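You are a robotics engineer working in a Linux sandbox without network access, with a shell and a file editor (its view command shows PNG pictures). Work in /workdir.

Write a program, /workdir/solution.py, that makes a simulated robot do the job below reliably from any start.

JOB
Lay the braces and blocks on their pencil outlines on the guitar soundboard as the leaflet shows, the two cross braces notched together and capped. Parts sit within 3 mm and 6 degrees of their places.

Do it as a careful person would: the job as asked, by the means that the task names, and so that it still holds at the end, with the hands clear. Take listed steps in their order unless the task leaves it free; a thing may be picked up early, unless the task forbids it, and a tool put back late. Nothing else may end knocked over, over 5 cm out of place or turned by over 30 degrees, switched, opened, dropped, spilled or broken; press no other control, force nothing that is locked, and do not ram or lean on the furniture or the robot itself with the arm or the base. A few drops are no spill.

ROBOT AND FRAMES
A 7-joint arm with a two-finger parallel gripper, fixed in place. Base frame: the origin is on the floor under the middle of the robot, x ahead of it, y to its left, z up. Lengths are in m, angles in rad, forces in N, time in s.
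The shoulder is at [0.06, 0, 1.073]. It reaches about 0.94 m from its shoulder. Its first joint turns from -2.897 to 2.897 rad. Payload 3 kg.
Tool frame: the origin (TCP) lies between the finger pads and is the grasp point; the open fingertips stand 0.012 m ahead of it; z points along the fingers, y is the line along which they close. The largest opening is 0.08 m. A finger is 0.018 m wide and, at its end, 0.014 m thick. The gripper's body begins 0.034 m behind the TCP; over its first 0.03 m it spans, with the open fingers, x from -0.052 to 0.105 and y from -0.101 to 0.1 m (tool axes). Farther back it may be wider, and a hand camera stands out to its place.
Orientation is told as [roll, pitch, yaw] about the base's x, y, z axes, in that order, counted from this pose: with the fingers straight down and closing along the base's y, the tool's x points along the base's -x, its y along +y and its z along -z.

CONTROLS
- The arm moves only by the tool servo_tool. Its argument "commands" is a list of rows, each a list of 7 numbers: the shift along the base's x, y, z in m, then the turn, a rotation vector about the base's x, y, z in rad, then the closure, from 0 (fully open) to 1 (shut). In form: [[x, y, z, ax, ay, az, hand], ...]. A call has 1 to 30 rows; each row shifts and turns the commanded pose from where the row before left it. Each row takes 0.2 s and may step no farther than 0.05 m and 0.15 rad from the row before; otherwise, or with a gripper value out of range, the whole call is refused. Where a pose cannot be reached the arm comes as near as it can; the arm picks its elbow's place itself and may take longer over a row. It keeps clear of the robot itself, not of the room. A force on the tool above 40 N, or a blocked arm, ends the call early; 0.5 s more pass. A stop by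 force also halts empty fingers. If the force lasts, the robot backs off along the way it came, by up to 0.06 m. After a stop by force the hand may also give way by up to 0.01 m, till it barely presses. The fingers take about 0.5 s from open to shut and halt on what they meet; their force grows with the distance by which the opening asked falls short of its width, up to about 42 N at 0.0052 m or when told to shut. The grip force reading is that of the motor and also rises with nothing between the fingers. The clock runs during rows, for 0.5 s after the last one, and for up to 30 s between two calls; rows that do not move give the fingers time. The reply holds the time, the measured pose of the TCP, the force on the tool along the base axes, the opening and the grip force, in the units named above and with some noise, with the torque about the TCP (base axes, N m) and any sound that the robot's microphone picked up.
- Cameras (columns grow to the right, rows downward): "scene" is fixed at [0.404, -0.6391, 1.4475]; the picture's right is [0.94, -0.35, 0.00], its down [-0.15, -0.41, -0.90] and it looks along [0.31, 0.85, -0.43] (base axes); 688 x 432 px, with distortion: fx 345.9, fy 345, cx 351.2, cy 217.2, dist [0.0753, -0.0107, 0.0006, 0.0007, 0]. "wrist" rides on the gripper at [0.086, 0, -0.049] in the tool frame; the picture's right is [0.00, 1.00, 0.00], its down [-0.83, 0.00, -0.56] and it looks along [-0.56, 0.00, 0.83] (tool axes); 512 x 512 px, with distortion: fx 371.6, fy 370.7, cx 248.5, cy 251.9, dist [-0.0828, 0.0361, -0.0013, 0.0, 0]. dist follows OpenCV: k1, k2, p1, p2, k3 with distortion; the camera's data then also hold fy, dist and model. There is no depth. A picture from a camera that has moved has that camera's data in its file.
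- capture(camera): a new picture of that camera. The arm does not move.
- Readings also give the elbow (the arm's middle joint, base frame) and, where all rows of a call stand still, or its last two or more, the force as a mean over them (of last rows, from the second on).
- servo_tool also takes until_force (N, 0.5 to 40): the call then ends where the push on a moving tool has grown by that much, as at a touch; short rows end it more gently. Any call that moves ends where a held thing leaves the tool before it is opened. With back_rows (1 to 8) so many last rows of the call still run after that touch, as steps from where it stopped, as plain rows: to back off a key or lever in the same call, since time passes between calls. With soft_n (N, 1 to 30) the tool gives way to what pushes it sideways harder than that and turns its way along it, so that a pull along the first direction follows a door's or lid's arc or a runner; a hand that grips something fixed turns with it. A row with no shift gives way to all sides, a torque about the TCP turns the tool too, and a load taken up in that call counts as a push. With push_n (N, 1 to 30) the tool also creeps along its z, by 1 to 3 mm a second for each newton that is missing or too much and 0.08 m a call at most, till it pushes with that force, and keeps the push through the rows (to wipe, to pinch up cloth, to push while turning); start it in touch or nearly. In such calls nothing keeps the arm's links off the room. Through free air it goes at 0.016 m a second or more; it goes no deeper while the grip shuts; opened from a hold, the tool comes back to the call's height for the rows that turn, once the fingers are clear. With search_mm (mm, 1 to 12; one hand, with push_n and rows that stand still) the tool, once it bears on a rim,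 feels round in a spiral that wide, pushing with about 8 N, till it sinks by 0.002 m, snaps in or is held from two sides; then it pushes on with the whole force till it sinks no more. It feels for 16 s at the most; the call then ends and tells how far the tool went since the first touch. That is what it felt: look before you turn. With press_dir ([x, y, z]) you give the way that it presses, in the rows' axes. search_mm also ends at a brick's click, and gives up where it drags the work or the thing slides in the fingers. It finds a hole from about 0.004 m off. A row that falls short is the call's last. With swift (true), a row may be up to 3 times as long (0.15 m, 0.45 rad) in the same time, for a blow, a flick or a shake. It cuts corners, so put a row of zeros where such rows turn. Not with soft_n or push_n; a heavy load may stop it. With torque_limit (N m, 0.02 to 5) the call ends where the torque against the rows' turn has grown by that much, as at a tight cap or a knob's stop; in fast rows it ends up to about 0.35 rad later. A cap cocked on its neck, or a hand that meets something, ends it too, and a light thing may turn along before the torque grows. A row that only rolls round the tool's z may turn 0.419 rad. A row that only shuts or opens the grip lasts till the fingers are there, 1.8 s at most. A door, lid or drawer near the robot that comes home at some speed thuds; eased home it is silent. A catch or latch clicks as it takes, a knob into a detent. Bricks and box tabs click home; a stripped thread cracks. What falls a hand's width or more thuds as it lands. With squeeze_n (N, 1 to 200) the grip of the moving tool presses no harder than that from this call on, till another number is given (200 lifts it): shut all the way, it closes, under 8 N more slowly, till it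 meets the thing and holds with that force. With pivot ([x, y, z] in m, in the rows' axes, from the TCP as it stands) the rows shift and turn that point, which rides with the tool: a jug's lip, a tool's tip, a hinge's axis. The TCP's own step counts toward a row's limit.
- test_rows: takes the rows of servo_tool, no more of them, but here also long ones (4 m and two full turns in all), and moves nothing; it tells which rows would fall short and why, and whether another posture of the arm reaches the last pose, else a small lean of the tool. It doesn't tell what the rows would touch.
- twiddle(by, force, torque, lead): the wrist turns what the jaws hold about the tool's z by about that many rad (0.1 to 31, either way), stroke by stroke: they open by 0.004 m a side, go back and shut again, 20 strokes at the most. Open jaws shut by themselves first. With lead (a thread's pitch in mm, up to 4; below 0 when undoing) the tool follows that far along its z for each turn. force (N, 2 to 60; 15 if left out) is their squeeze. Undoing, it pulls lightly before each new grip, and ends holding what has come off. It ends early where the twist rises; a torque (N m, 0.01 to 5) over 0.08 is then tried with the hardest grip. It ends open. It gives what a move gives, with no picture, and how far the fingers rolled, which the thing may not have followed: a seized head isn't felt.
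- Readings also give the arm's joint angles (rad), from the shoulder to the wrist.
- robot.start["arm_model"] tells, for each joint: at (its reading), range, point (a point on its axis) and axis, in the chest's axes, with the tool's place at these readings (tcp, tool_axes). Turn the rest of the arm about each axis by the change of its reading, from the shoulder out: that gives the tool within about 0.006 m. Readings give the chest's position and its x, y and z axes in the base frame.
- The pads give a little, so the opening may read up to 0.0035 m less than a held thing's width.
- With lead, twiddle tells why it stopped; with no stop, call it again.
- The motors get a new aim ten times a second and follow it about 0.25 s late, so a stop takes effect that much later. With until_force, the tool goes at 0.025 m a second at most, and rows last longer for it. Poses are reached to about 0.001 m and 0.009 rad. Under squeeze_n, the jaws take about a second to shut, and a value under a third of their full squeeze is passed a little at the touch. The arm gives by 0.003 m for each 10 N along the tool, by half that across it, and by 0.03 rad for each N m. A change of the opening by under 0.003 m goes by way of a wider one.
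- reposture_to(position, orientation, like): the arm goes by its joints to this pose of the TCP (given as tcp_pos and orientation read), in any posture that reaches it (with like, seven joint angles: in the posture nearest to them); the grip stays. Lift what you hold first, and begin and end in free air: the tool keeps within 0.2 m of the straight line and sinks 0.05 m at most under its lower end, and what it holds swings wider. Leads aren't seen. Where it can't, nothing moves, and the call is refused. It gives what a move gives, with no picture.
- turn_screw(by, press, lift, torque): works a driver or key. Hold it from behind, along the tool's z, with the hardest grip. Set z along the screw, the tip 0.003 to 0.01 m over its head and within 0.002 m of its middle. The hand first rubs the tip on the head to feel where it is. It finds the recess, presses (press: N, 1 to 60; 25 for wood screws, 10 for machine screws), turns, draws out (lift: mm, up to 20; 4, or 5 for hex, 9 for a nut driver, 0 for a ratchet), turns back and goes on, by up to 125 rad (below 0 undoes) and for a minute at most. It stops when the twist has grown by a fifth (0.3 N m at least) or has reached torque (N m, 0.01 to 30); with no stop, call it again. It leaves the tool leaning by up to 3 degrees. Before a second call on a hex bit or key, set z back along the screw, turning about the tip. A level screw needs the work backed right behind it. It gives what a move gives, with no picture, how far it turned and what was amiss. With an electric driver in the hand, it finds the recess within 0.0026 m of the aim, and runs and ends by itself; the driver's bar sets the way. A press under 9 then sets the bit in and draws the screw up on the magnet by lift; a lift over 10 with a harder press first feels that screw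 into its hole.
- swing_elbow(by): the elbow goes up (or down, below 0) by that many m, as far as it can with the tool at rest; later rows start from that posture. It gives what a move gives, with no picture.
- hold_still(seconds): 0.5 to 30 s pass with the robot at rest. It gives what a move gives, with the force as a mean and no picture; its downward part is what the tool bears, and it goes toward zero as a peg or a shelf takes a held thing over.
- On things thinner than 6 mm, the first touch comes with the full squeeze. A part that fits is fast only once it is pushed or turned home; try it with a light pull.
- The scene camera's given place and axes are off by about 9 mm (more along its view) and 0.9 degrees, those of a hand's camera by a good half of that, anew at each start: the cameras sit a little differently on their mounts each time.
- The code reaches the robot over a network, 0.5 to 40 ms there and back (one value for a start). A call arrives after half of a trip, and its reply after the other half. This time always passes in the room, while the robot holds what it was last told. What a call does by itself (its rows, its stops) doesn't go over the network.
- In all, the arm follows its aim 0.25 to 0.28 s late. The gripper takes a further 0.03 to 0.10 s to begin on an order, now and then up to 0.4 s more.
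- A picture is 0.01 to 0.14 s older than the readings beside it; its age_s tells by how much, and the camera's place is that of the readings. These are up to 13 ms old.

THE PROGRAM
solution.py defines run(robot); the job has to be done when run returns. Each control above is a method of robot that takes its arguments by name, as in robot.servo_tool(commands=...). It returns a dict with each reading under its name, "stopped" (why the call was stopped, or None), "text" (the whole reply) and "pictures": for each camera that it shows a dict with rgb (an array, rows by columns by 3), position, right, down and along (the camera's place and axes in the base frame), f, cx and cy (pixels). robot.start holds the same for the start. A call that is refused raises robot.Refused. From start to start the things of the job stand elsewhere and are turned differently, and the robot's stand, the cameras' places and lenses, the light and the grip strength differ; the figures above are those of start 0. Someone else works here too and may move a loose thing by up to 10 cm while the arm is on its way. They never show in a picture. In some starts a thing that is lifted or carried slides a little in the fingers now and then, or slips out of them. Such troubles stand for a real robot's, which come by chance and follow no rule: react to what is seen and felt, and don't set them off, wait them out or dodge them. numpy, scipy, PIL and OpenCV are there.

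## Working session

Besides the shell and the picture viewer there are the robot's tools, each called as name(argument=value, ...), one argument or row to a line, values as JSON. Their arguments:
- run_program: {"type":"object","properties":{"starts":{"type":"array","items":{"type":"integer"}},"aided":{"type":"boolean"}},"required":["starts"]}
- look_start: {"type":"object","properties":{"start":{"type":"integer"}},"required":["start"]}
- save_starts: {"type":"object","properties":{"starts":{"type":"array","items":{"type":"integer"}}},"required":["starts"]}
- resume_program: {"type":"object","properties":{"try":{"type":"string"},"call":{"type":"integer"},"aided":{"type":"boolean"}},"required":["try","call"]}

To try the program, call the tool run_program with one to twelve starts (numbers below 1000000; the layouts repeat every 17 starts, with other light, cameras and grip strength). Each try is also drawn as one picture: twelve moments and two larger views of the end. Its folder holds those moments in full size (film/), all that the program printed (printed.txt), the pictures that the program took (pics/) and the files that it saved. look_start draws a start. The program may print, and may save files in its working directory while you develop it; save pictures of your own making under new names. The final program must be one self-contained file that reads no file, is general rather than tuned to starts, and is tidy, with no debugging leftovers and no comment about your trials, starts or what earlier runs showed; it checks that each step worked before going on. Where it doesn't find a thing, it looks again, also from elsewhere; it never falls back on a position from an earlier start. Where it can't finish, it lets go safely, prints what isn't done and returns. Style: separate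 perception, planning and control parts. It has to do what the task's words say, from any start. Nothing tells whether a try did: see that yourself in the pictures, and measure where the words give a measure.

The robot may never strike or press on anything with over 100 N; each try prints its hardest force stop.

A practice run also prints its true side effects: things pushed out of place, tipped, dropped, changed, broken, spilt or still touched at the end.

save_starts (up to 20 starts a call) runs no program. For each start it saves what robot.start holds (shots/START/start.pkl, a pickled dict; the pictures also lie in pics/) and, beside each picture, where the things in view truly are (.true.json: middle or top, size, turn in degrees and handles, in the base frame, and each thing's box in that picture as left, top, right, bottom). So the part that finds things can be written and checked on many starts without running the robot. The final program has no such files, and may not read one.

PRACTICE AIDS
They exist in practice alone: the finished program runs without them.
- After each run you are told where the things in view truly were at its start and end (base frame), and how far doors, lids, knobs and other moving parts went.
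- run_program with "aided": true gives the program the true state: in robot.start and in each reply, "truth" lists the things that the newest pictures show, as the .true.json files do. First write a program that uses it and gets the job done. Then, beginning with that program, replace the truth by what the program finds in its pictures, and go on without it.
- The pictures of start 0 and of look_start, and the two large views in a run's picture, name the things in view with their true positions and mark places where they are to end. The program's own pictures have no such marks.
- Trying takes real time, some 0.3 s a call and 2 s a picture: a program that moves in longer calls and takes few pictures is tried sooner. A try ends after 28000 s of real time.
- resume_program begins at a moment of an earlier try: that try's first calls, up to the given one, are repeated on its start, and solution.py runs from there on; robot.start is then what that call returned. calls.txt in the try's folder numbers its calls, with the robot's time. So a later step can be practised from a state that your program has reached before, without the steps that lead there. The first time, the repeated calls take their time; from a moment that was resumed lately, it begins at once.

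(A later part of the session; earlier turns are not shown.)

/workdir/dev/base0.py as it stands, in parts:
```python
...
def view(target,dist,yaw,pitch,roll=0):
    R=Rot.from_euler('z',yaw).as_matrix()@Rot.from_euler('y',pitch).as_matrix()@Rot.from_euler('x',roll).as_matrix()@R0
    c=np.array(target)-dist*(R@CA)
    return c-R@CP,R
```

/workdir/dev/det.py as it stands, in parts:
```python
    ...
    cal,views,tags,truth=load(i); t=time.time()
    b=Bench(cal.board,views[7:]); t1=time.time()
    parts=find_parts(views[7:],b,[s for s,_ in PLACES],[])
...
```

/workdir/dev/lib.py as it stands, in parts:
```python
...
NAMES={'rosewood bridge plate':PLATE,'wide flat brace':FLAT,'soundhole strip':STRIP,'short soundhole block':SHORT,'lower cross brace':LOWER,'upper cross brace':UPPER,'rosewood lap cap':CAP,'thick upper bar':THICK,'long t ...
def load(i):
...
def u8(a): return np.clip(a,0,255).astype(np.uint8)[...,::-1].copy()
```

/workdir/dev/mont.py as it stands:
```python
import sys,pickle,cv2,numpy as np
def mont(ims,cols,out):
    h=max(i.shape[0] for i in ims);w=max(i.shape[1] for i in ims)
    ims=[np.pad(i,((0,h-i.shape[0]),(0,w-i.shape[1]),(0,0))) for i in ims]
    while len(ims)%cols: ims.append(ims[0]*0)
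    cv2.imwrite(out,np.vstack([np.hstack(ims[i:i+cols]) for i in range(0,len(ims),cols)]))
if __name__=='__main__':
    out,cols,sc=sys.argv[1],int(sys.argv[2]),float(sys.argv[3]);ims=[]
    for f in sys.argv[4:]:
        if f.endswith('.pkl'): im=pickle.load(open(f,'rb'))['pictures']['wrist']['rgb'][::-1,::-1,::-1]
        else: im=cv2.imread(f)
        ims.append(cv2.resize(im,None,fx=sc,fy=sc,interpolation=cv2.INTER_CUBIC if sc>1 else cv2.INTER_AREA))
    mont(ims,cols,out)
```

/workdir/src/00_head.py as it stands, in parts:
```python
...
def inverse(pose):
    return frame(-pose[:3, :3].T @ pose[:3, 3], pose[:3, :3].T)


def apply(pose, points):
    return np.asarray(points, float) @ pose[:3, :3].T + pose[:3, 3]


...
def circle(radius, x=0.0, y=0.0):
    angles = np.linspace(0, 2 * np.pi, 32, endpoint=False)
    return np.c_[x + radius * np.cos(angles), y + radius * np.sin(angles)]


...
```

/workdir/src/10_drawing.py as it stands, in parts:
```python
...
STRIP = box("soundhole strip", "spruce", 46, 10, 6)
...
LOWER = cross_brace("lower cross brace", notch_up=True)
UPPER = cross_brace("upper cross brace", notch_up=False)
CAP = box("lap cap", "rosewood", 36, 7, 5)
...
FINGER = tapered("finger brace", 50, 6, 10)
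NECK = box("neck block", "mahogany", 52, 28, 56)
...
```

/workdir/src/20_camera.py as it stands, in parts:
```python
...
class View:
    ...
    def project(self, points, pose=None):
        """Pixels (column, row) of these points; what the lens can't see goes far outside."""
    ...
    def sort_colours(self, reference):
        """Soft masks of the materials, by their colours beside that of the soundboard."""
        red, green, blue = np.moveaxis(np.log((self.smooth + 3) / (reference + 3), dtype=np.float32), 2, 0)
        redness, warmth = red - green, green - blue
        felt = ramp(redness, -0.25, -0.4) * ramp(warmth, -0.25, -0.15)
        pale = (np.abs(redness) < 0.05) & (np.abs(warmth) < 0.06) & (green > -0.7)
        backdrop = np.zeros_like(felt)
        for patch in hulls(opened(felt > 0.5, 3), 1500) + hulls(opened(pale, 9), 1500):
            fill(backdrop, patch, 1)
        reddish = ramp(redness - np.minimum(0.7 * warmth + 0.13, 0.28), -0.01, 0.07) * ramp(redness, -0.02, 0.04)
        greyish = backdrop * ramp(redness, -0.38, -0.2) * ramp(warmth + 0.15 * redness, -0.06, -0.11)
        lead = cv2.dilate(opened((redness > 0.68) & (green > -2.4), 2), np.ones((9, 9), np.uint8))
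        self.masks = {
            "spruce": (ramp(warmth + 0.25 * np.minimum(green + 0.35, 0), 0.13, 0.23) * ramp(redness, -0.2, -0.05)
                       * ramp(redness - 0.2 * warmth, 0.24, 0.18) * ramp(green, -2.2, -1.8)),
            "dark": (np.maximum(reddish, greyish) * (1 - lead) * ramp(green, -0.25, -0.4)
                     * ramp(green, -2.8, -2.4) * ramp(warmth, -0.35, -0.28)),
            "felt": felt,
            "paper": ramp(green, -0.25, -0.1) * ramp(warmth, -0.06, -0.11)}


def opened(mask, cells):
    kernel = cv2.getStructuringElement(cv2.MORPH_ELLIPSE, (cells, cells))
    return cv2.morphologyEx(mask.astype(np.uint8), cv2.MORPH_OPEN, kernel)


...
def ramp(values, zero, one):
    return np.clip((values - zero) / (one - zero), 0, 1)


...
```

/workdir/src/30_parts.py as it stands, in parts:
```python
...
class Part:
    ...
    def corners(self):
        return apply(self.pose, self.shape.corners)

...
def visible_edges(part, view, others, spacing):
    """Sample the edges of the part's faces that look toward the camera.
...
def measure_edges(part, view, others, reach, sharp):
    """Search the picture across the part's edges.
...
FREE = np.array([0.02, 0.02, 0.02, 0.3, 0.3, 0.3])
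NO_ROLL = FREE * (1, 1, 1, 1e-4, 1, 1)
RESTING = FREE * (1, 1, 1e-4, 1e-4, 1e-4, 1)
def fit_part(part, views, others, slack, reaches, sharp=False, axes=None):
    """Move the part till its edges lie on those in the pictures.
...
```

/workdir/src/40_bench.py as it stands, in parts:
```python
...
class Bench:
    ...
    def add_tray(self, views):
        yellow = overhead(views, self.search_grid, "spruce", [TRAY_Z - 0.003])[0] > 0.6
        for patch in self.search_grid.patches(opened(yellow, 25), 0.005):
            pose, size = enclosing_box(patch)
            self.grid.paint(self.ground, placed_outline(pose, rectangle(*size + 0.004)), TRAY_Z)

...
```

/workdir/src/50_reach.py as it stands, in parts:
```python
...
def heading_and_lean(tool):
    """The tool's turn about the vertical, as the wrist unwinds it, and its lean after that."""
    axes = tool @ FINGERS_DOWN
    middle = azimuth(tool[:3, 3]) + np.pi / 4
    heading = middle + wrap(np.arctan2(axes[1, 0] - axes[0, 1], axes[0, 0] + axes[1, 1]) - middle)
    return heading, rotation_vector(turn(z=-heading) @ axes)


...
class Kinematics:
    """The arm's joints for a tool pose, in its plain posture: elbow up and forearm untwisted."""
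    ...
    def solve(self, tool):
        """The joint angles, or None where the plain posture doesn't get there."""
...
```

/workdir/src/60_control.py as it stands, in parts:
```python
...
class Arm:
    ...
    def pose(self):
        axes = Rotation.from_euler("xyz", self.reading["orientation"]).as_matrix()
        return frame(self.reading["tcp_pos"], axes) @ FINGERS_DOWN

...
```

```bash
cd /workdir; for i in 17 21 23 24 28 32; do cp runs/010_start$i/rec.pkl rec/$i.pkl; done
sed -i 's/views\[7:\]/[v for v,t in zip(views,tags) if t=="survey"]/g' dev/det.py
(python3 dev/det.py n 17 21 23 > /tmp/a.txt & python3 dev/det.py n 24 28 32 > /tmp/b.txt; wait; cat /tmp/a.txt /tmp/b.txt | cut -c1-150)
cat > dev/t.py <<'E'
exec(open('dev/lib.py').read())
for i in (23,21):
    r=pickle.load(open(f'rec/{i}.pkl','rb'));kin=Kinematics(pickle.load(open(f'shots/{i%17}/start.pkl','rb')))
    for k,l in enumerate(r['log']):
        e=np.linalg.norm(l['aim'][:3,3]-l['tool'][:3,3]); j=np.array(l['joints'])
        if k+1<len(r['log']) and (abs(j[2])>.8 or e>.006 or abs(r['log'][k+1]['joints'][2])>.8):
            h,le=heading_and_lean(l['aim']);print(i,k,l['tag'],l['aim'][:3,3],round(h,1),le.round(1),round(e*1e3),j.round(1),np.round(kin.solve(l['aim']),1))
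E
python3 dev/t.py
```

```text
17 17 t 2.1 25.2 [(array([0.008, 0.334]), np.float64(178.7)), (array([ 0.004, -0.352]), np.float64(180.0))]
   BAD soundhole strip -> soundhole strip [-0.1  0.9  0.8] tilt 0.2 0 yaw 0.4 fit 0.60 seen 4.3
   BAD upper cross brace -> upper cross brace [-0.8  0.4  2.7] tilt 0.1 0 yaw -0.4 fit 0.77 seen 5.9
   BAD rosewood lap cap -> lap cap [-0.9  0.5  3.3] tilt 0.0 0 yaw 0.1 fit 0.76 seen 4.5
   BAD short soundhole block -> soundhole strip [-27.8   6.7   7.9] tilt 0.1 0 yaw -6.8 fit 0.76 seen 4.9
   extra short soundhole block [0.262 0.909 0.746] fit 0.90
21 17 t 2.2 32.2 [(array([0.01 , 0.338]), np.float64(2.2)), (array([ 0.002, -0.353]), np.float64(180.0))]
   BAD neck block -> neck block [-0.8 -0.6  0.5] tilt 0.7 0 yaw -0.1 fit 0.69 seen 6.1
   BAD short soundhole block -> upper cross brace [130.2  36.4   2.5] tilt 0.1 180 yaw 1.3 fit 0.81 seen 5.1
   extra short soundhole block [0.778 0.622 0.745] fit 0.90
23 17 t 2.9 46.4 [(array([0.002, 0.352]), np.float64(173.0)), (array([ 0.002, -0.352]), np.float64(180.0))]
   BAD short soundhole block -> lap cap [134.  173.5  18.9] tilt 0.0 0 yaw -52.6 fit 0.78 seen 7.0
   BAD upper cross brace -> upper cross brace [ 0.1 -0.3  2.8] tilt 0.3 0 yaw -0.3 fit 0.88 seen 5.0
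   BAD tail block -> tail block [-0.9  0.4  0.3] tilt 101.1 102 yaw -38.3 fit 0.95 seen 6.8
   extra short soundhole block [0.727 0.558 0.745] fit 0.93
   extra finger brace [ 0.367 -0.299  0.758] fit 0.88
24 17 t 2.1 26.1 [(array([ 0.002, -0.352]), np.float64(180.0)), (array([0.002, 0.338]), np.float64(180.0))]
   BAD soundhole strip -> soundhole strip [0.1 0.5 0.5] tilt 2.4 0 yaw -0.6 fit 0.69 seen 3.7
   BAD short soundhole block -> finger brace [ 232.7 -136.5   14. ] tilt 1.6 0 yaw -28.5 fit 0.90 seen 4.9
   BAD upper cross brace -> upper cross brace [-0.2  0.2  2.8] tilt 0.1 0 yaw -0.4 fit 0.87 seen 5.2
   BAD rosewood lap cap -> lap cap [0.1 0.1 1.3] tilt 6.2 0 yaw -0.1 fit 0.78 seen 4.4
   extra short soundhole block [0.227 0.944 0.745] fit 0.93
28 17 t 2.3 33.8 [(array([-0.016,  0.343]), np.float64(177.4)), (array([ 0.003, -0.352]), np.float64(180.0))]
   BAD short soundhole block -> soundhole strip [ 41.9 -64.6   7.6] tilt 0.8 0 yaw 15.2 fit 0.77 seen 4.4
   BAD lower cross brace -> lower cross brace [-0.7 -0.5  0. ] tilt 3.4 9 yaw 0.4 fit 0.81 seen 5.0
   BAD upper cross brace -> upper cross brace [-0.4  0.1  2.7] tilt 0.2 0 yaw 0.3 fit 0.80 seen 5.2
   BAD rosewood lap cap -> lap cap [0.3 0.9 2. ] tilt 6.4 0 yaw -0.1 fit 0.85 seen 3.2
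   extra finger brace [0.541 0.119 0.758] fit 0.92
   extra short soundhole block [0.217 0.955 0.745] fit 0.86
32 16 t 3.4 50.0 [(array([ 0.002, -0.352]), np.float64(180.0)), (array([0.023, 0.33 ]), np.float64(180.0))]
   BAD short soundhole block -> soundhole strip [47.9 55.  18.2] tilt 0.5 0 yaw -12.7 fit 0.74 seen 4.4
   BAD tail block -> finger brace [-87.   46.5 -23.5] tilt 0.1 0 yaw 2.1 fit 0.89 seen 4.5
   extra short soundhole block [0.226 0.945 0.745] fit 0.92
23 25 close0 [ 0.325 -0.367  0.876] 2.5 [ 0.2  0.  -0. ] 4 [-0.2  0.1 -0.7  2.6 -0.4  0.4 -3.1] [-0.9  0.1  0.   2.6 -0.5  0.4 -3. ]
23 26 close0 [ 0.248 -0.357  0.878] -0.3 [-0. -0.  0.] 4 [-0.3 -0.1 -0.8  2.7 -0.1  0.5 -0.7] [-1.1 -0.   0.   2.7  0.   0.5 -0.8]
23 42 close6 [0.442 0.371 0.935] 0.3 [-0. -0.  0.] 2 [ 0.9  0.1 -0.1  2.3  0.   0.7  0.5] [ 0.8  0.1  0.   2.3 -0.   0.7  0.5]
23 43 close8 [ 0.357 -0.517  0.903] 1.1 [-0. -0. -0.] 4 [ 1.2 -0.6 -2.2  2.  -0.6  0.9 -1.8] [-1.   0.4  0.   2.   0.   0.7 -2.2]
23 44 close8 [ 0.389 -0.451  0.903] -2.0 [-0. -0. -0.] 3 [ 1.5 -0.3 -2.5  2.2 -0.4  0.7  1.3] [-0.9  0.3  0.   2.2 -0.   0.7  1.1]
23 45 close8 [ 0.341 -0.467  0.903] -0.5 [-0. -0.  0.] 2 [ 1.2 -0.4 -2.2  2.2 -0.5  0.7 -0.2] [-1.   0.2  0.   2.2  0.   0.7 -0.6]
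23 46 close9 [ 0.45  -0.309  0.849] 1.9 [-0. -0. -0.] 4 [ 1.2 -0.8 -1.9  2.3 -1.   0.8 -1.9] [-0.7  0.3  0.   2.4  0.   0.5 -2.6]
23 47 close9 [ 0.444 -0.289  0.849] -1.3 [-0. -0.  0.] 3 [ 1.6 -0.3 -2.3  2.5 -0.5  0.5  1. ] [-0.6  0.2  0.   2.5 -0.   0.4  0.6]
23 48 close9 [ 0.437 -0.302  0.849] 0.3 [-0. -0. -0.] 2 [ 1.3 -0.5 -2.1  2.4 -0.8  0.6 -0.4] [-0.7  0.2  0.   2.5  0.   0.5 -1. ]
23 49 close10 [0.555 0.302 0.85 ] 1.8 [-0. -0. -0.] 3 [ 2.7 -0.8 -2.1  2.  -1.   0.9 -0.6] [ 0.5  0.4  0.   2.1  0.   0.6 -1.2]
23 50 close10 [0.552 0.317 0.85 ] -1.4 [-0. -0. -0.] 2 [ 2.9 -0.7 -2.3  2.  -0.8  0.8  2.1] [ 0.6  0.4  0.   2.1 -0.   0.6  2. ]
23 51 close10 [0.546 0.308 0.85 ] 0.2 [-0. -0. -0.] 3 [ 2.6 -0.9 -2.   2.  -1.   0.9  0.7] [ 0.6  0.4  0.   2.1 -0.   0.6  0.4]
23 52 close11 [0.561 0.269 0.85 ] -1.4 [-0. -0. -0.] 2 [ 2.7 -0.7 -2.2  2.1 -0.8  0.8  2. ] [ 0.5  0.4  0.   2.2 -0.   0.6  1.9]
23 53 close11 [0.564 0.255 0.85 ] 1.8 [-0. -0. -0.] 3 [ 2.4 -1.1 -1.9  2.1 -1.2  1.1 -1. ] [ 0.5  0.4  0.   2.2  0.   0.6 -1.3]
23 54 close11 [0.57  0.263 0.85 ] 3.3 [-0. -0.  0.] 3 [ 2.4 -1.2 -1.8  2.  -1.3  1.2 -2.5] [ 0.5  0.4  0.   2.1  0.   0.6 -2.8]
23 55 close12 [0.572 0.386 0.92 ] 1.6 [-0. -0. -0.] 4 [ 2.8 -1.  -1.9  1.8 -1.   1.2 -0.7] [ 0.6  0.4  0.   1.9  0.   0.8 -1. ]
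23 56 close12 [0.553 0.524 0.918] 4.4 [0.2 0.  0. ] 106 [ 2.9 -1.4 -1.6  1.6 -1.4  1.6 -1.4] [ 0.8  0.6  0.   1.6 -0.3  0.8 -3.4]
23 57 close12 [0.503 0.454 0.92 ] -0.0 [-0. -0.  0.] 93 [ 2.9 -0.5 -2.1  2.1 -0.9  0.8  2.1] [ 0.8  0.4  0.   1.9 -0.   0.8  0.8]
23 58 close13 [0.424 0.318 0.851] 1.8 [-0. -0. -0.] 95 [ 2.1 -0.8 -1.8  2.5 -1.1  0.6  0.2] [ 0.7  0.2  0.   2.5  0.   0.5 -1.1]
23 59 close13 [0.404 0.333 0.849] 4.6 [ 0.2  0.  -0. ] 95 [ 2.3 -1.  -1.7  2.5 -1.4  1.3 -2.2] [ 0.7  0.2  0.   2.5 -0.6  0.3 -3.3]
23 60 close13 [0.414 0.324 0.851] 0.2 [-0. -0. -0.] 96 [ 2.5 -0.3 -2.   2.6 -1.1  0.4  2. ] [ 0.7  0.2  0.   2.5 -0.   0.5  0.6]
23 61 close14 [0.431 0.271 0.85 ] 1.8 [-0. -0. -0.] 96 [ 2.  -0.8 -1.8  2.6 -1.1  0.6  0.1] [ 0.6  0.2  0.   2.5  0.   0.4 -1.2]
23 62 close14 [0.411 0.285 0.848] 4.6 [0.2 0.  0. ] 97 [ 2.1 -1.  -1.7  2.5 -1.5  1.2 -2.3] [ 0.6  0.2  0.   2.6 -0.6  0.2 -3.4]
23 63 close14 [0.422 0.277 0.85 ] 0.2 [-0. -0.  0.] 96 [ 2.3 -0.2 -2.   2.7 -1.   0.3  1.8] [ 0.7  0.2  0.   2.6 -0.   0.4  0.5]
23 64 close15 [0.355 0.326 0.851] 1.8 [-0. -0. -0.] 95 [ 2.  -0.7 -1.7  2.7 -1.2  0.5  0.3] [ 0.8  0.1  0.   2.6  0.   0.4 -1. ]
23 65 close15 [0.335 0.342 0.85 ] 4.6 [0.2 0.  0. ] 96 [ 2.3 -1.  -1.6  2.6 -1.4  1.2 -2.1] [ 0.9  0.1  0.   2.6 -0.6  0.3 -3.1]
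23 66 close15 [0.345 0.333 0.851] 0.2 [-0. -0.  0.] 97 [ 2.  -0.1 -1.4  2.8 -0.8  0.3  1.9] [ 0.9  0.1  0.   2.6 -0.   0.4  0.7]
23 67 close16 [ 0.549 -0.413  0.863] 1.9 [-0. -0. -0.] 101 [-0.5  1.  -0.5  1.2  0.6  1.3 -2.2] [-0.7  0.5  0.   1.9  0.   0.7 -2.6]
23 68 close16 [ 0.536 -0.377  0.863] -1.2 [-0. -0.  0.] 97 [ 0.2  1.  -1.1  1.7  1.   0.9  0.8] [-0.7  0.5  0.   2.  -0.   0.7  0.6]
21 25 close0 [ 0.597 -0.353  0.862] 1.9 [-0. -0. -0.] 1 [-0.2  0.6 -0.4  1.8  0.3  0.8 -2.7] [-0.6  0.6  0.   1.8  0.   0.7 -2.5]
21 26 close0 [ 0.587 -0.321  0.862] -1.3 [-0. -0. -0.] 0 [ 0.3  0.8 -0.9  1.9  0.8  0.9  0.2] [-0.5  0.5  0.   2.  -0.   0.7  0.7]
21 28 close1 [ 0.599 -0.313  0.863] 1.9 [-0. -0. -0.] 3 [-0.1  0.5 -0.4  1.9  0.3  0.7 -2.6] [-0.5  0.5  0.   1.9  0.   0.7 -2.4]
21 29 close1 [ 0.586 -0.277  0.863] -1.3 [-0. -0. -0.] 3 [ 0.4  0.7 -1.   2.   0.8  0.8  0.3] [-0.5  0.4  0.   2.1 -0.   0.6  0.8]
21 34 close3 [ 0.598 -0.271  0.863] 1.9 [-0. -0.  0.] 3 [-0.1  0.5 -0.3  2.   0.2  0.7 -2.5] [-0.5  0.5  0.   2.   0.   0.7 -2.4]
21 35 close3 [ 0.586 -0.235  0.863] -1.3 [-0. -0.  0.] 4 [ 0.5  0.6 -0.9  2.1  0.7  0.7  0.4] [-0.4  0.4  0.   2.1 -0.   0.6  0.8]
21 37 close5 [ 0.753 -0.264  0.897] 1.9 [-0. -0.  0.] 5 [-0.2  0.8 -0.2  1.3  0.2  1.  -2.4] [-0.4  0.8  0.   1.3  0.   1.  -2.3]
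21 38 close5 [ 0.728 -0.195  0.897] -1.2 [-0. -0. -0.] 5 [ 0.4  0.8 -0.8  1.6  0.7  1.   0.6] [-0.3  0.6  0.   1.6 -0.   0.9  1. ]
21 40 close6 [ 0.42  -0.209  0.849] 1.9 [-0. -0. -0.] 6 [-0.   0.1 -0.5  2.7  0.1  0.4 -2.5] [-0.5  0.1  0.   2.7  0.   0.4 -2.5]
21 46 close10 [0.544 0.512 0.92 ] 2.0 [-0. -0.  0.] 6 [ 0.7  0.6  0.1  1.5 -0.1  1.  -1.1] [ 0.8  0.6  0.   1.5  0.   1.  -1.2]
21 47 close10 [0.461 0.635 0.912] 4.4 [0.4 0.1 0. ] 7 [ 0.8  0.8  0.3  1.5 -0.8  0.9 -2.9] [ 1.1  0.7  0.   1.5 -0.6  0.8 -3. ]
21 48 close10 [0.455 0.551 0.92 ] 0.4 [-0. -0. -0.] 7 [ 1.1  0.6 -0.2  1.7  0.1  0.9  0.5] [ 0.9  0.6  0.   1.7 -0.   0.9  0.6]
21 49 close11 [0.508 0.547 0.933] -1.0 [-0.2  0.  -0. ] 8 [ 1.1  0.8 -0.3  1.2  0.3  1.4  1.7] [0.9 0.8 0.  1.2 0.1 1.3 1.8]
21 50 close11 [0.524 0.409 0.935] 1.8 [-0. -0. -0.] 7 [ 0.7  0.4 -0.   1.9  0.   0.8 -1.1] [ 0.7  0.4  0.   2.   0.   0.8 -1.1]
21 51 close11 [0.574 0.489 0.935] 3.4 [-0. -0.  0.] 7 [ 0.6  0.7  0.2  1.5 -0.2  1.  -2.5] [ 0.8  0.6  0.   1.5  0.   1.  -2.6]
21 52 close12 [0.597 0.366 0.842] 4.4 [0.4 0.1 0. ] 7 [ 0.5  0.6  0.1  2.  -0.9  0.3 -3. ] [ 0.6  0.6  0.   2.  -0.9  0.3 -3.1]
21 53 close12 [0.635 0.355 0.849] 1.9 [ 0. -0. -0.] 7 [ 0.6  0.7 -0.   1.7  0.   0.8 -1.4] [ 0.6  0.7  0.   1.7  0.   0.8 -1.4]
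21 55 close13 [0.501 0.349 0.85 ] 1.9 [-0. -0.  0.] 7 [ 0.7  0.4  0.   2.2  0.   0.6 -1.3] [ 0.7  0.4  0.   2.2  0.   0.6 -1.3]
21 56 close13 [0.495 0.363 0.85 ] -1.2 [-0. -0. -0.] 7 [ 1.3  0.5 -0.6  2.1  0.4  0.6  1.6] [ 0.7  0.4  0.   2.2 -0.   0.6  1.9]
21 57 close13 [0.491 0.354 0.85 ] 0.3 [-0. -0.  0.] 8 [ 1.   0.4 -0.3  2.2  0.2  0.6  0.2] [ 0.7  0.4  0.   2.2 -0.   0.6  0.4]
21 58 close14 [0.417 0.392 0.85 ] 2.0 [-0. -0. -0.] 7 [ 0.8  0.3  0.   2.3  0.   0.5 -1.1] [ 0.8  0.3  0.   2.3  0.   0.5 -1.1]
21 59 close14 [0.395 0.403 0.849] 4.8 [0.2 0.  0. ] 8 [ 0.6  0.3  0.3  2.4 -0.7  0.4 -3.3] [ 0.9  0.3  0.   2.4 -0.5  0.3 -3.5]
21 61 close15 [0.486 0.395 0.85 ] 1.9 [-0. -0.  0.] 6 [ 0.7  0.4  0.   2.1 -0.   0.6 -1.2] [ 0.7  0.4  0.   2.1  0.   0.6 -1.2]
21 62 close15 [0.481 0.41  0.85 ] -1.2 [-0. -0. -0.] 6 [ 1.3  0.5 -0.6  2.   0.4  0.7  1.7] [ 0.8  0.4  0.   2.1 -0.   0.6  2. ]
21 63 close15 [0.476 0.4   0.85 ] 0.3 [-0. -0. -0.] 6 [ 1.1  0.4 -0.3  2.1  0.2  0.6  0.3] [ 0.8  0.4  0.   2.1 -0.   0.6  0.4]
21 64 close16 [ 0.389 -0.34   0.909] 1.4 [-0. -0.  0.] 8 [ 0.4  0.1 -1.2  2.5  0.2  0.6 -2.3] [-0.8  0.   0.   2.5  0.   0.6 -2.2]
21 65 close16 [ 0.402 -0.268  0.909] -1.8 [-0. -0.  0.] 6 [ 1.   0.7 -1.6  2.6  0.9  0.9  0.4] [-0.7 -0.1  0.   2.6 -0.   0.6  1.1]
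```

```bash
cd /workdir; python3 - <<'E'
p='/workdir/src/20_camera.py'; s=open(p).read()
s=s.replace('''        lead = cv2.dilate(opened((redness > 0.68) & (green > -2.4), 2), np.ones((9, 9), np.uint8))
''','''        red_lead, yellow = (1 - cv2.dilate(opened(vivid & (green > -2.4), 2), np.ones((9, 9), np.uint8))
                            for vivid in (redness > 0.68, warmth + 0.3 * green > 0.62))
''')
s=s.replace("* (1 - lead) *","* red_lead *").replace('''* ramp(green, -2.2, -1.8)),''','''* ramp(green, -2.2, -1.8) * yellow),
            "yellow": ramp(warmth, 0.25, 0.35) * ramp(redness, -0.1, 0),''')
s=s.replace("red_lead, yellow = (","not_red, not_yellow = (").replace("* red_lead *","* not_red *").replace("* yellow),","* not_yellow),")
open(p,'w').write(s)
p='/workdir/src/40_bench.py'; s=open(p).read()
s=s.replace('self.search_grid, "spruce"','self.search_grid, "yellow"')
open(p,'w').write(s)
E
cat >> dev/lib.py <<'E'
def draw(part,view,size=330,others=(),marks=None,gain=1.3):
    px=view.project(part.corners); c=(px.max(0)+px.min(0))/2; h=min(np.ptp(px,axis=0).max()/2+14,256); c=np.clip(c,h,512-h); k=size/(2*h)
    M=np.array([[k,0,(h-c[0])*k],[0,k,(h-c[1])*k]])
    im=cv2.warpAffine(u8(view.rgb*gain),M,(size,size),flags=cv2.INTER_CUBIC)
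    pts,pix,out,ol,room=visible_edges(part,view,others,0.002)
    for p,o in zip(pix,ol): cv2.circle(im,tuple(np.round((M@[*p,1])*16).astype(int)),10,(255,255,0) if o else (255,0,255),-1,cv2.LINE_AA,4)
    return im
E
cat > dev/cl.py <<'E'
exec(open('dev/lib.py').read())
SH={s.name:s for s in NAMES.values()}
for i in map(int,sys.argv[1:]):
    cal,views,tags,truth=load(i); r=pickle.load(open(f'rec/{i}.pkl','rb'))
    parts=[Part(SH[n],p) for n,p in r['parts']]; ims=[]
    for n,p in enumerate(parts):
        vs=[v for v,t in zip(views,tags) if t==f'close{n}']
        if not vs: continue
        o=[q for q in parts if q is not p]; sl=FREE if p.shape.wood=='mahogany' else NO_ROLL
        a=fit_part(p,vs,o,sl,(10,6,4)); b=fit_part(a,vs,o,sl,(3,2,1.5),True)
        t=min(truth,key=lambda t:np.linalg.norm(t['centre']-p.middle))
        rest=b.pose.copy(); 
        sing=[apply(inverse(b.level),fit_part(b,[v],o,RESTING,(2,1.5),True).middle)[:2]*1e3 for v in vs]
        res=np.concatenate([measure_edges(b,v,o,2,True)[1] for v in vs])
        print(i,'%-22s'%p.shape.name,'low z plain %.1f sharp %.1f'%tuple((x.corners[:,2].min()-cal.board[2,3])*1e3 for x in(a,b)),'tilt %.1f/%d'%(np.degrees(np.arccos(min(1,b.pose[2,2]))),t['tilt']),((b.middle-t['centre'])*1e3).round(1),'fit %.2f %.2f'%(a.fit,b.fit),'single',np.round(sing,2).ravel(),'res %.2f %.2f nan %.2f'%(np.nanmedian(res),np.nanmedian(np.abs(res)),np.isnan(res).mean()))
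        if p.shape in(CAP,STRIP,UPPER,LOWER,NECK,FINGER): ims+=[draw(b,v,others=o) for v in vs]
    mont(ims[:24],6,'v/a.png')
E
python3 dev/cl.py 24 17
```

```text
24 thick upper bar        low z plain -12.5 sharp -12.1 tilt 0.0/0 [ 0.3  0.3 -0.2] fit 0.57 0.54 single [-0.04  0.34  0.25  0.01 -0.4  -0.25] res -0.18 0.40 nan 0.24
24 long tone bar          low z plain -24.1 sharp -24.0 tilt 90.0/90 [-0.2  0.2 -0. ] fit 0.62 0.59 single [ 0.37 -0.27 -0.21 -0.1   0.9   0.15] res -0.13 0.48 nan 0.15
24 short soundhole block  low z plain -22.9 sharp -24.4 tilt 90.1/0 [117.2 220.9  -4.4] fit 0.00 0.00 single [ 0.08 -0.06 -0.06 -0.01  0.    0.  ] res -0.08 0.19 nan 0.75
24 neck block             low z plain -24.3 sharp -23.9 tilt 0.4/0 [-0.1  0.5  0.1] fit 0.92 0.89 single [-0.2  -0.51  0.05  0.14 -0.07  0.05] res -0.40 0.48 nan 0.09
24 tail block             low z plain -24.4 sharp -23.8 tilt 0.1/0 [ 0.1 -0.1  0. ] fit 0.93 0.89 single [-0.61 -0.47  0.02 -0.02 -0.13  0.07] res -0.48 0.57 nan 0.10
24 long tone bar          low z plain -12.8 sharp -12.0 tilt 0.0/0 [-0.2  0.6 -0.2] fit 0.57 0.58 single [-0.44 -0.01  0.31 -0.28  0.01  0.31] res -0.46 0.52 nan 0.26
24 upper cross brace      low z plain -11.2 sharp -12.1 tilt 0.1/0 [0.  0.5 0.4] fit 0.68 0.61 single [-0.35  0.24  0.16  0.03 -0.13  0.22] res -0.45 0.46 nan 0.21
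24 lower cross brace      low z plain -25.0 sharp -24.5 tilt 0.1/0 [-0.1  0.5 -0.8] fit 0.65 0.66 single [ 0.27  0.22  0.03  0.03 -0.14  0.11] res -0.42 0.45 nan 0.20
24 wide flat brace        low z plain -3.6 sharp -3.8 tilt 0.0/0 [-0.2  0.5  0.5] fit 0.80 0.78 single [ 0.14  0.01 -0.09  0.03  0.02  0.07] res -0.46 0.46 nan 0.06
24 bridge plate           low z plain -5.8 sharp -4.0 tilt 0.2/0 [-0.3 -0.5  0.1] fit 0.61 0.58 single [-0.05 -0.06  0.19  0.02 -0.28  0.14] res -0.32 0.36 nan 0.15
24 soundhole strip        low z plain -4.4 sharp -4.0 tilt 0.1/0 [-0.  -0.5 -0.1] fit 0.72 0.70 single [-0.64 -0.03  0.15 -0.04  0.07  0.12] res -0.25 0.29 nan 0.12
24 lap cap                low z plain -6.1 sharp -4.1 tilt 0.3/0 [0.5 0.2 0.3] fit 0.52 0.50 single [-0.24 -0.06  0.26 -0.02 -0.02  0.08] res -0.24 0.39 nan 0.24
24 soundhole strip        low z plain -4.1 sharp -3.8 tilt 0.1/0 [0.3 0.2 0. ] fit 0.78 0.75 single [-0.33  0.03  0.26  0.04  0.11  0.02] res -0.39 0.42 nan 0.05
17 short soundhole block  low z plain -21.6 sharp -20.8 tilt 90.1/5 [133.  266.1  -9. ] fit 0.00 0.00 single [ 0.11 -0.05 -0.25 -0.05  0.    0.  ] res 0.01 0.29 nan 0.80
17 neck block             low z plain -24.5 sharp -23.8 tilt 0.1/0 [-0.6  0.6  0.4] fit 0.88 0.85 single [-0.19 -0.26  0.18  0.15 -0.62 -0.  ] res -0.61 0.68 nan 0.14
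17 finger brace           low z plain -13.0 sharp -12.8 tilt 0.2/0 [-0.4 -0.1 -0.5] fit 0.61 0.57 single [ 0.52  0.23 -0.33 -0.06 -0.76 -0.04] res -0.24 0.36 nan 0.16
17 long tone bar          low z plain -12.4 sharp -12.4 tilt 0.0/0 [-0.3  0.4 -0.1] fit 0.66 0.62 single [-0.29  0.07  0.23 -0.17 -3.16  0.08] res -0.47 0.51 nan 0.14
17 finger brace           low z plain -13.7 sharp -12.7 tilt 0.2/0 [ 0.3  0.7 -0.5] fit 0.63 0.58 single [ 0.65  0.26 -0.16 -0.07 -0.77 -0.05] res -0.26 0.38 nan 0.15
17 thick upper bar        low z plain -25.0 sharp -24.1 tilt 4.6/5 [ 0.7 -0.1 -0.1] fit 0.59 0.56 single [-0.14  0.14  0.05 -0.01  0.    0.  ] res -0.60 0.63 nan 0.05
17 wide flat brace        low z plain -4.6 sharp -4.0 tilt 0.0/0 [-0.5 -0.1  0.7] fit 0.73 0.75 single [ 0.07  0.   -0.49  0.01  0.    0.1 ] res -0.38 0.39 nan 0.02
17 bridge plate           low z plain -5.3 sharp -3.9 tilt 0.0/0 [ 0.2 -0.1  0.3] fit 0.61 0.62 single [-0.33 -0.14 -0.17  0.04 -0.48  0.29] res -0.45 0.49 nan 0.23
17 upper cross brace      low z plain -11.2 sharp -12.4 tilt 0.1/0 [-0.2  0.2  0.5] fit 0.66 0.59 single [ 0.14  0.54  0.11  0.22 -1.45 -0.25] res -0.20 0.36 nan 0.23
17 lower cross brace      low z plain -24.4 sharp -24.1 tilt 3.1/5 [-0.1  0.6 -0.2] fit 0.74 0.72 single [-0.3   0.2   0.34  0.03 -0.06 -0.  ] res -0.38 0.45 nan 0.13
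17 tail block             low z plain -25.2 sharp -24.6 tilt 0.4/0 [ 0.2  0.  -0.2] fit 0.87 0.82 single [-0.64 -0.48  0.2  -0.13 -0.19  0.04] res -0.45 0.57 nan 0.12
17 long tone bar          low z plain -25.0 sharp -24.3 tilt 5.1/5 [-0.5  0.  -0.1] fit 0.58 0.56 single [-0.3   0.2   0.04 -0.    0.02 -0.  ] res -0.48 0.51 nan 0.15
17 soundhole strip        low z plain -4.7 sharp -4.0 tilt 0.1/0 [-0.7 -0.1  0.2] fit 0.76 0.76 single [-0.22  0.02  0.14 -0.02  0.02  0.08] res -0.38 0.41 nan 0.04
17 lap cap                low z plain -6.2 sharp -6.1 tilt 10.5/0 [0.  0.4 1.8] fit 0.45 0.46 single [-0.6   0.61  0.13  0.12 -0.01 -0.29] res -0.06 0.85 nan 0.61
17 soundhole strip        low z plain -5.1 sharp -4.0 tilt 0.1/0 [-0.  -0.   0.2] fit 0.73 0.73 single [-0.04  0.06 -0.05  0.02  0.08  0.01] res -0.31 0.34 nan 0.05
```

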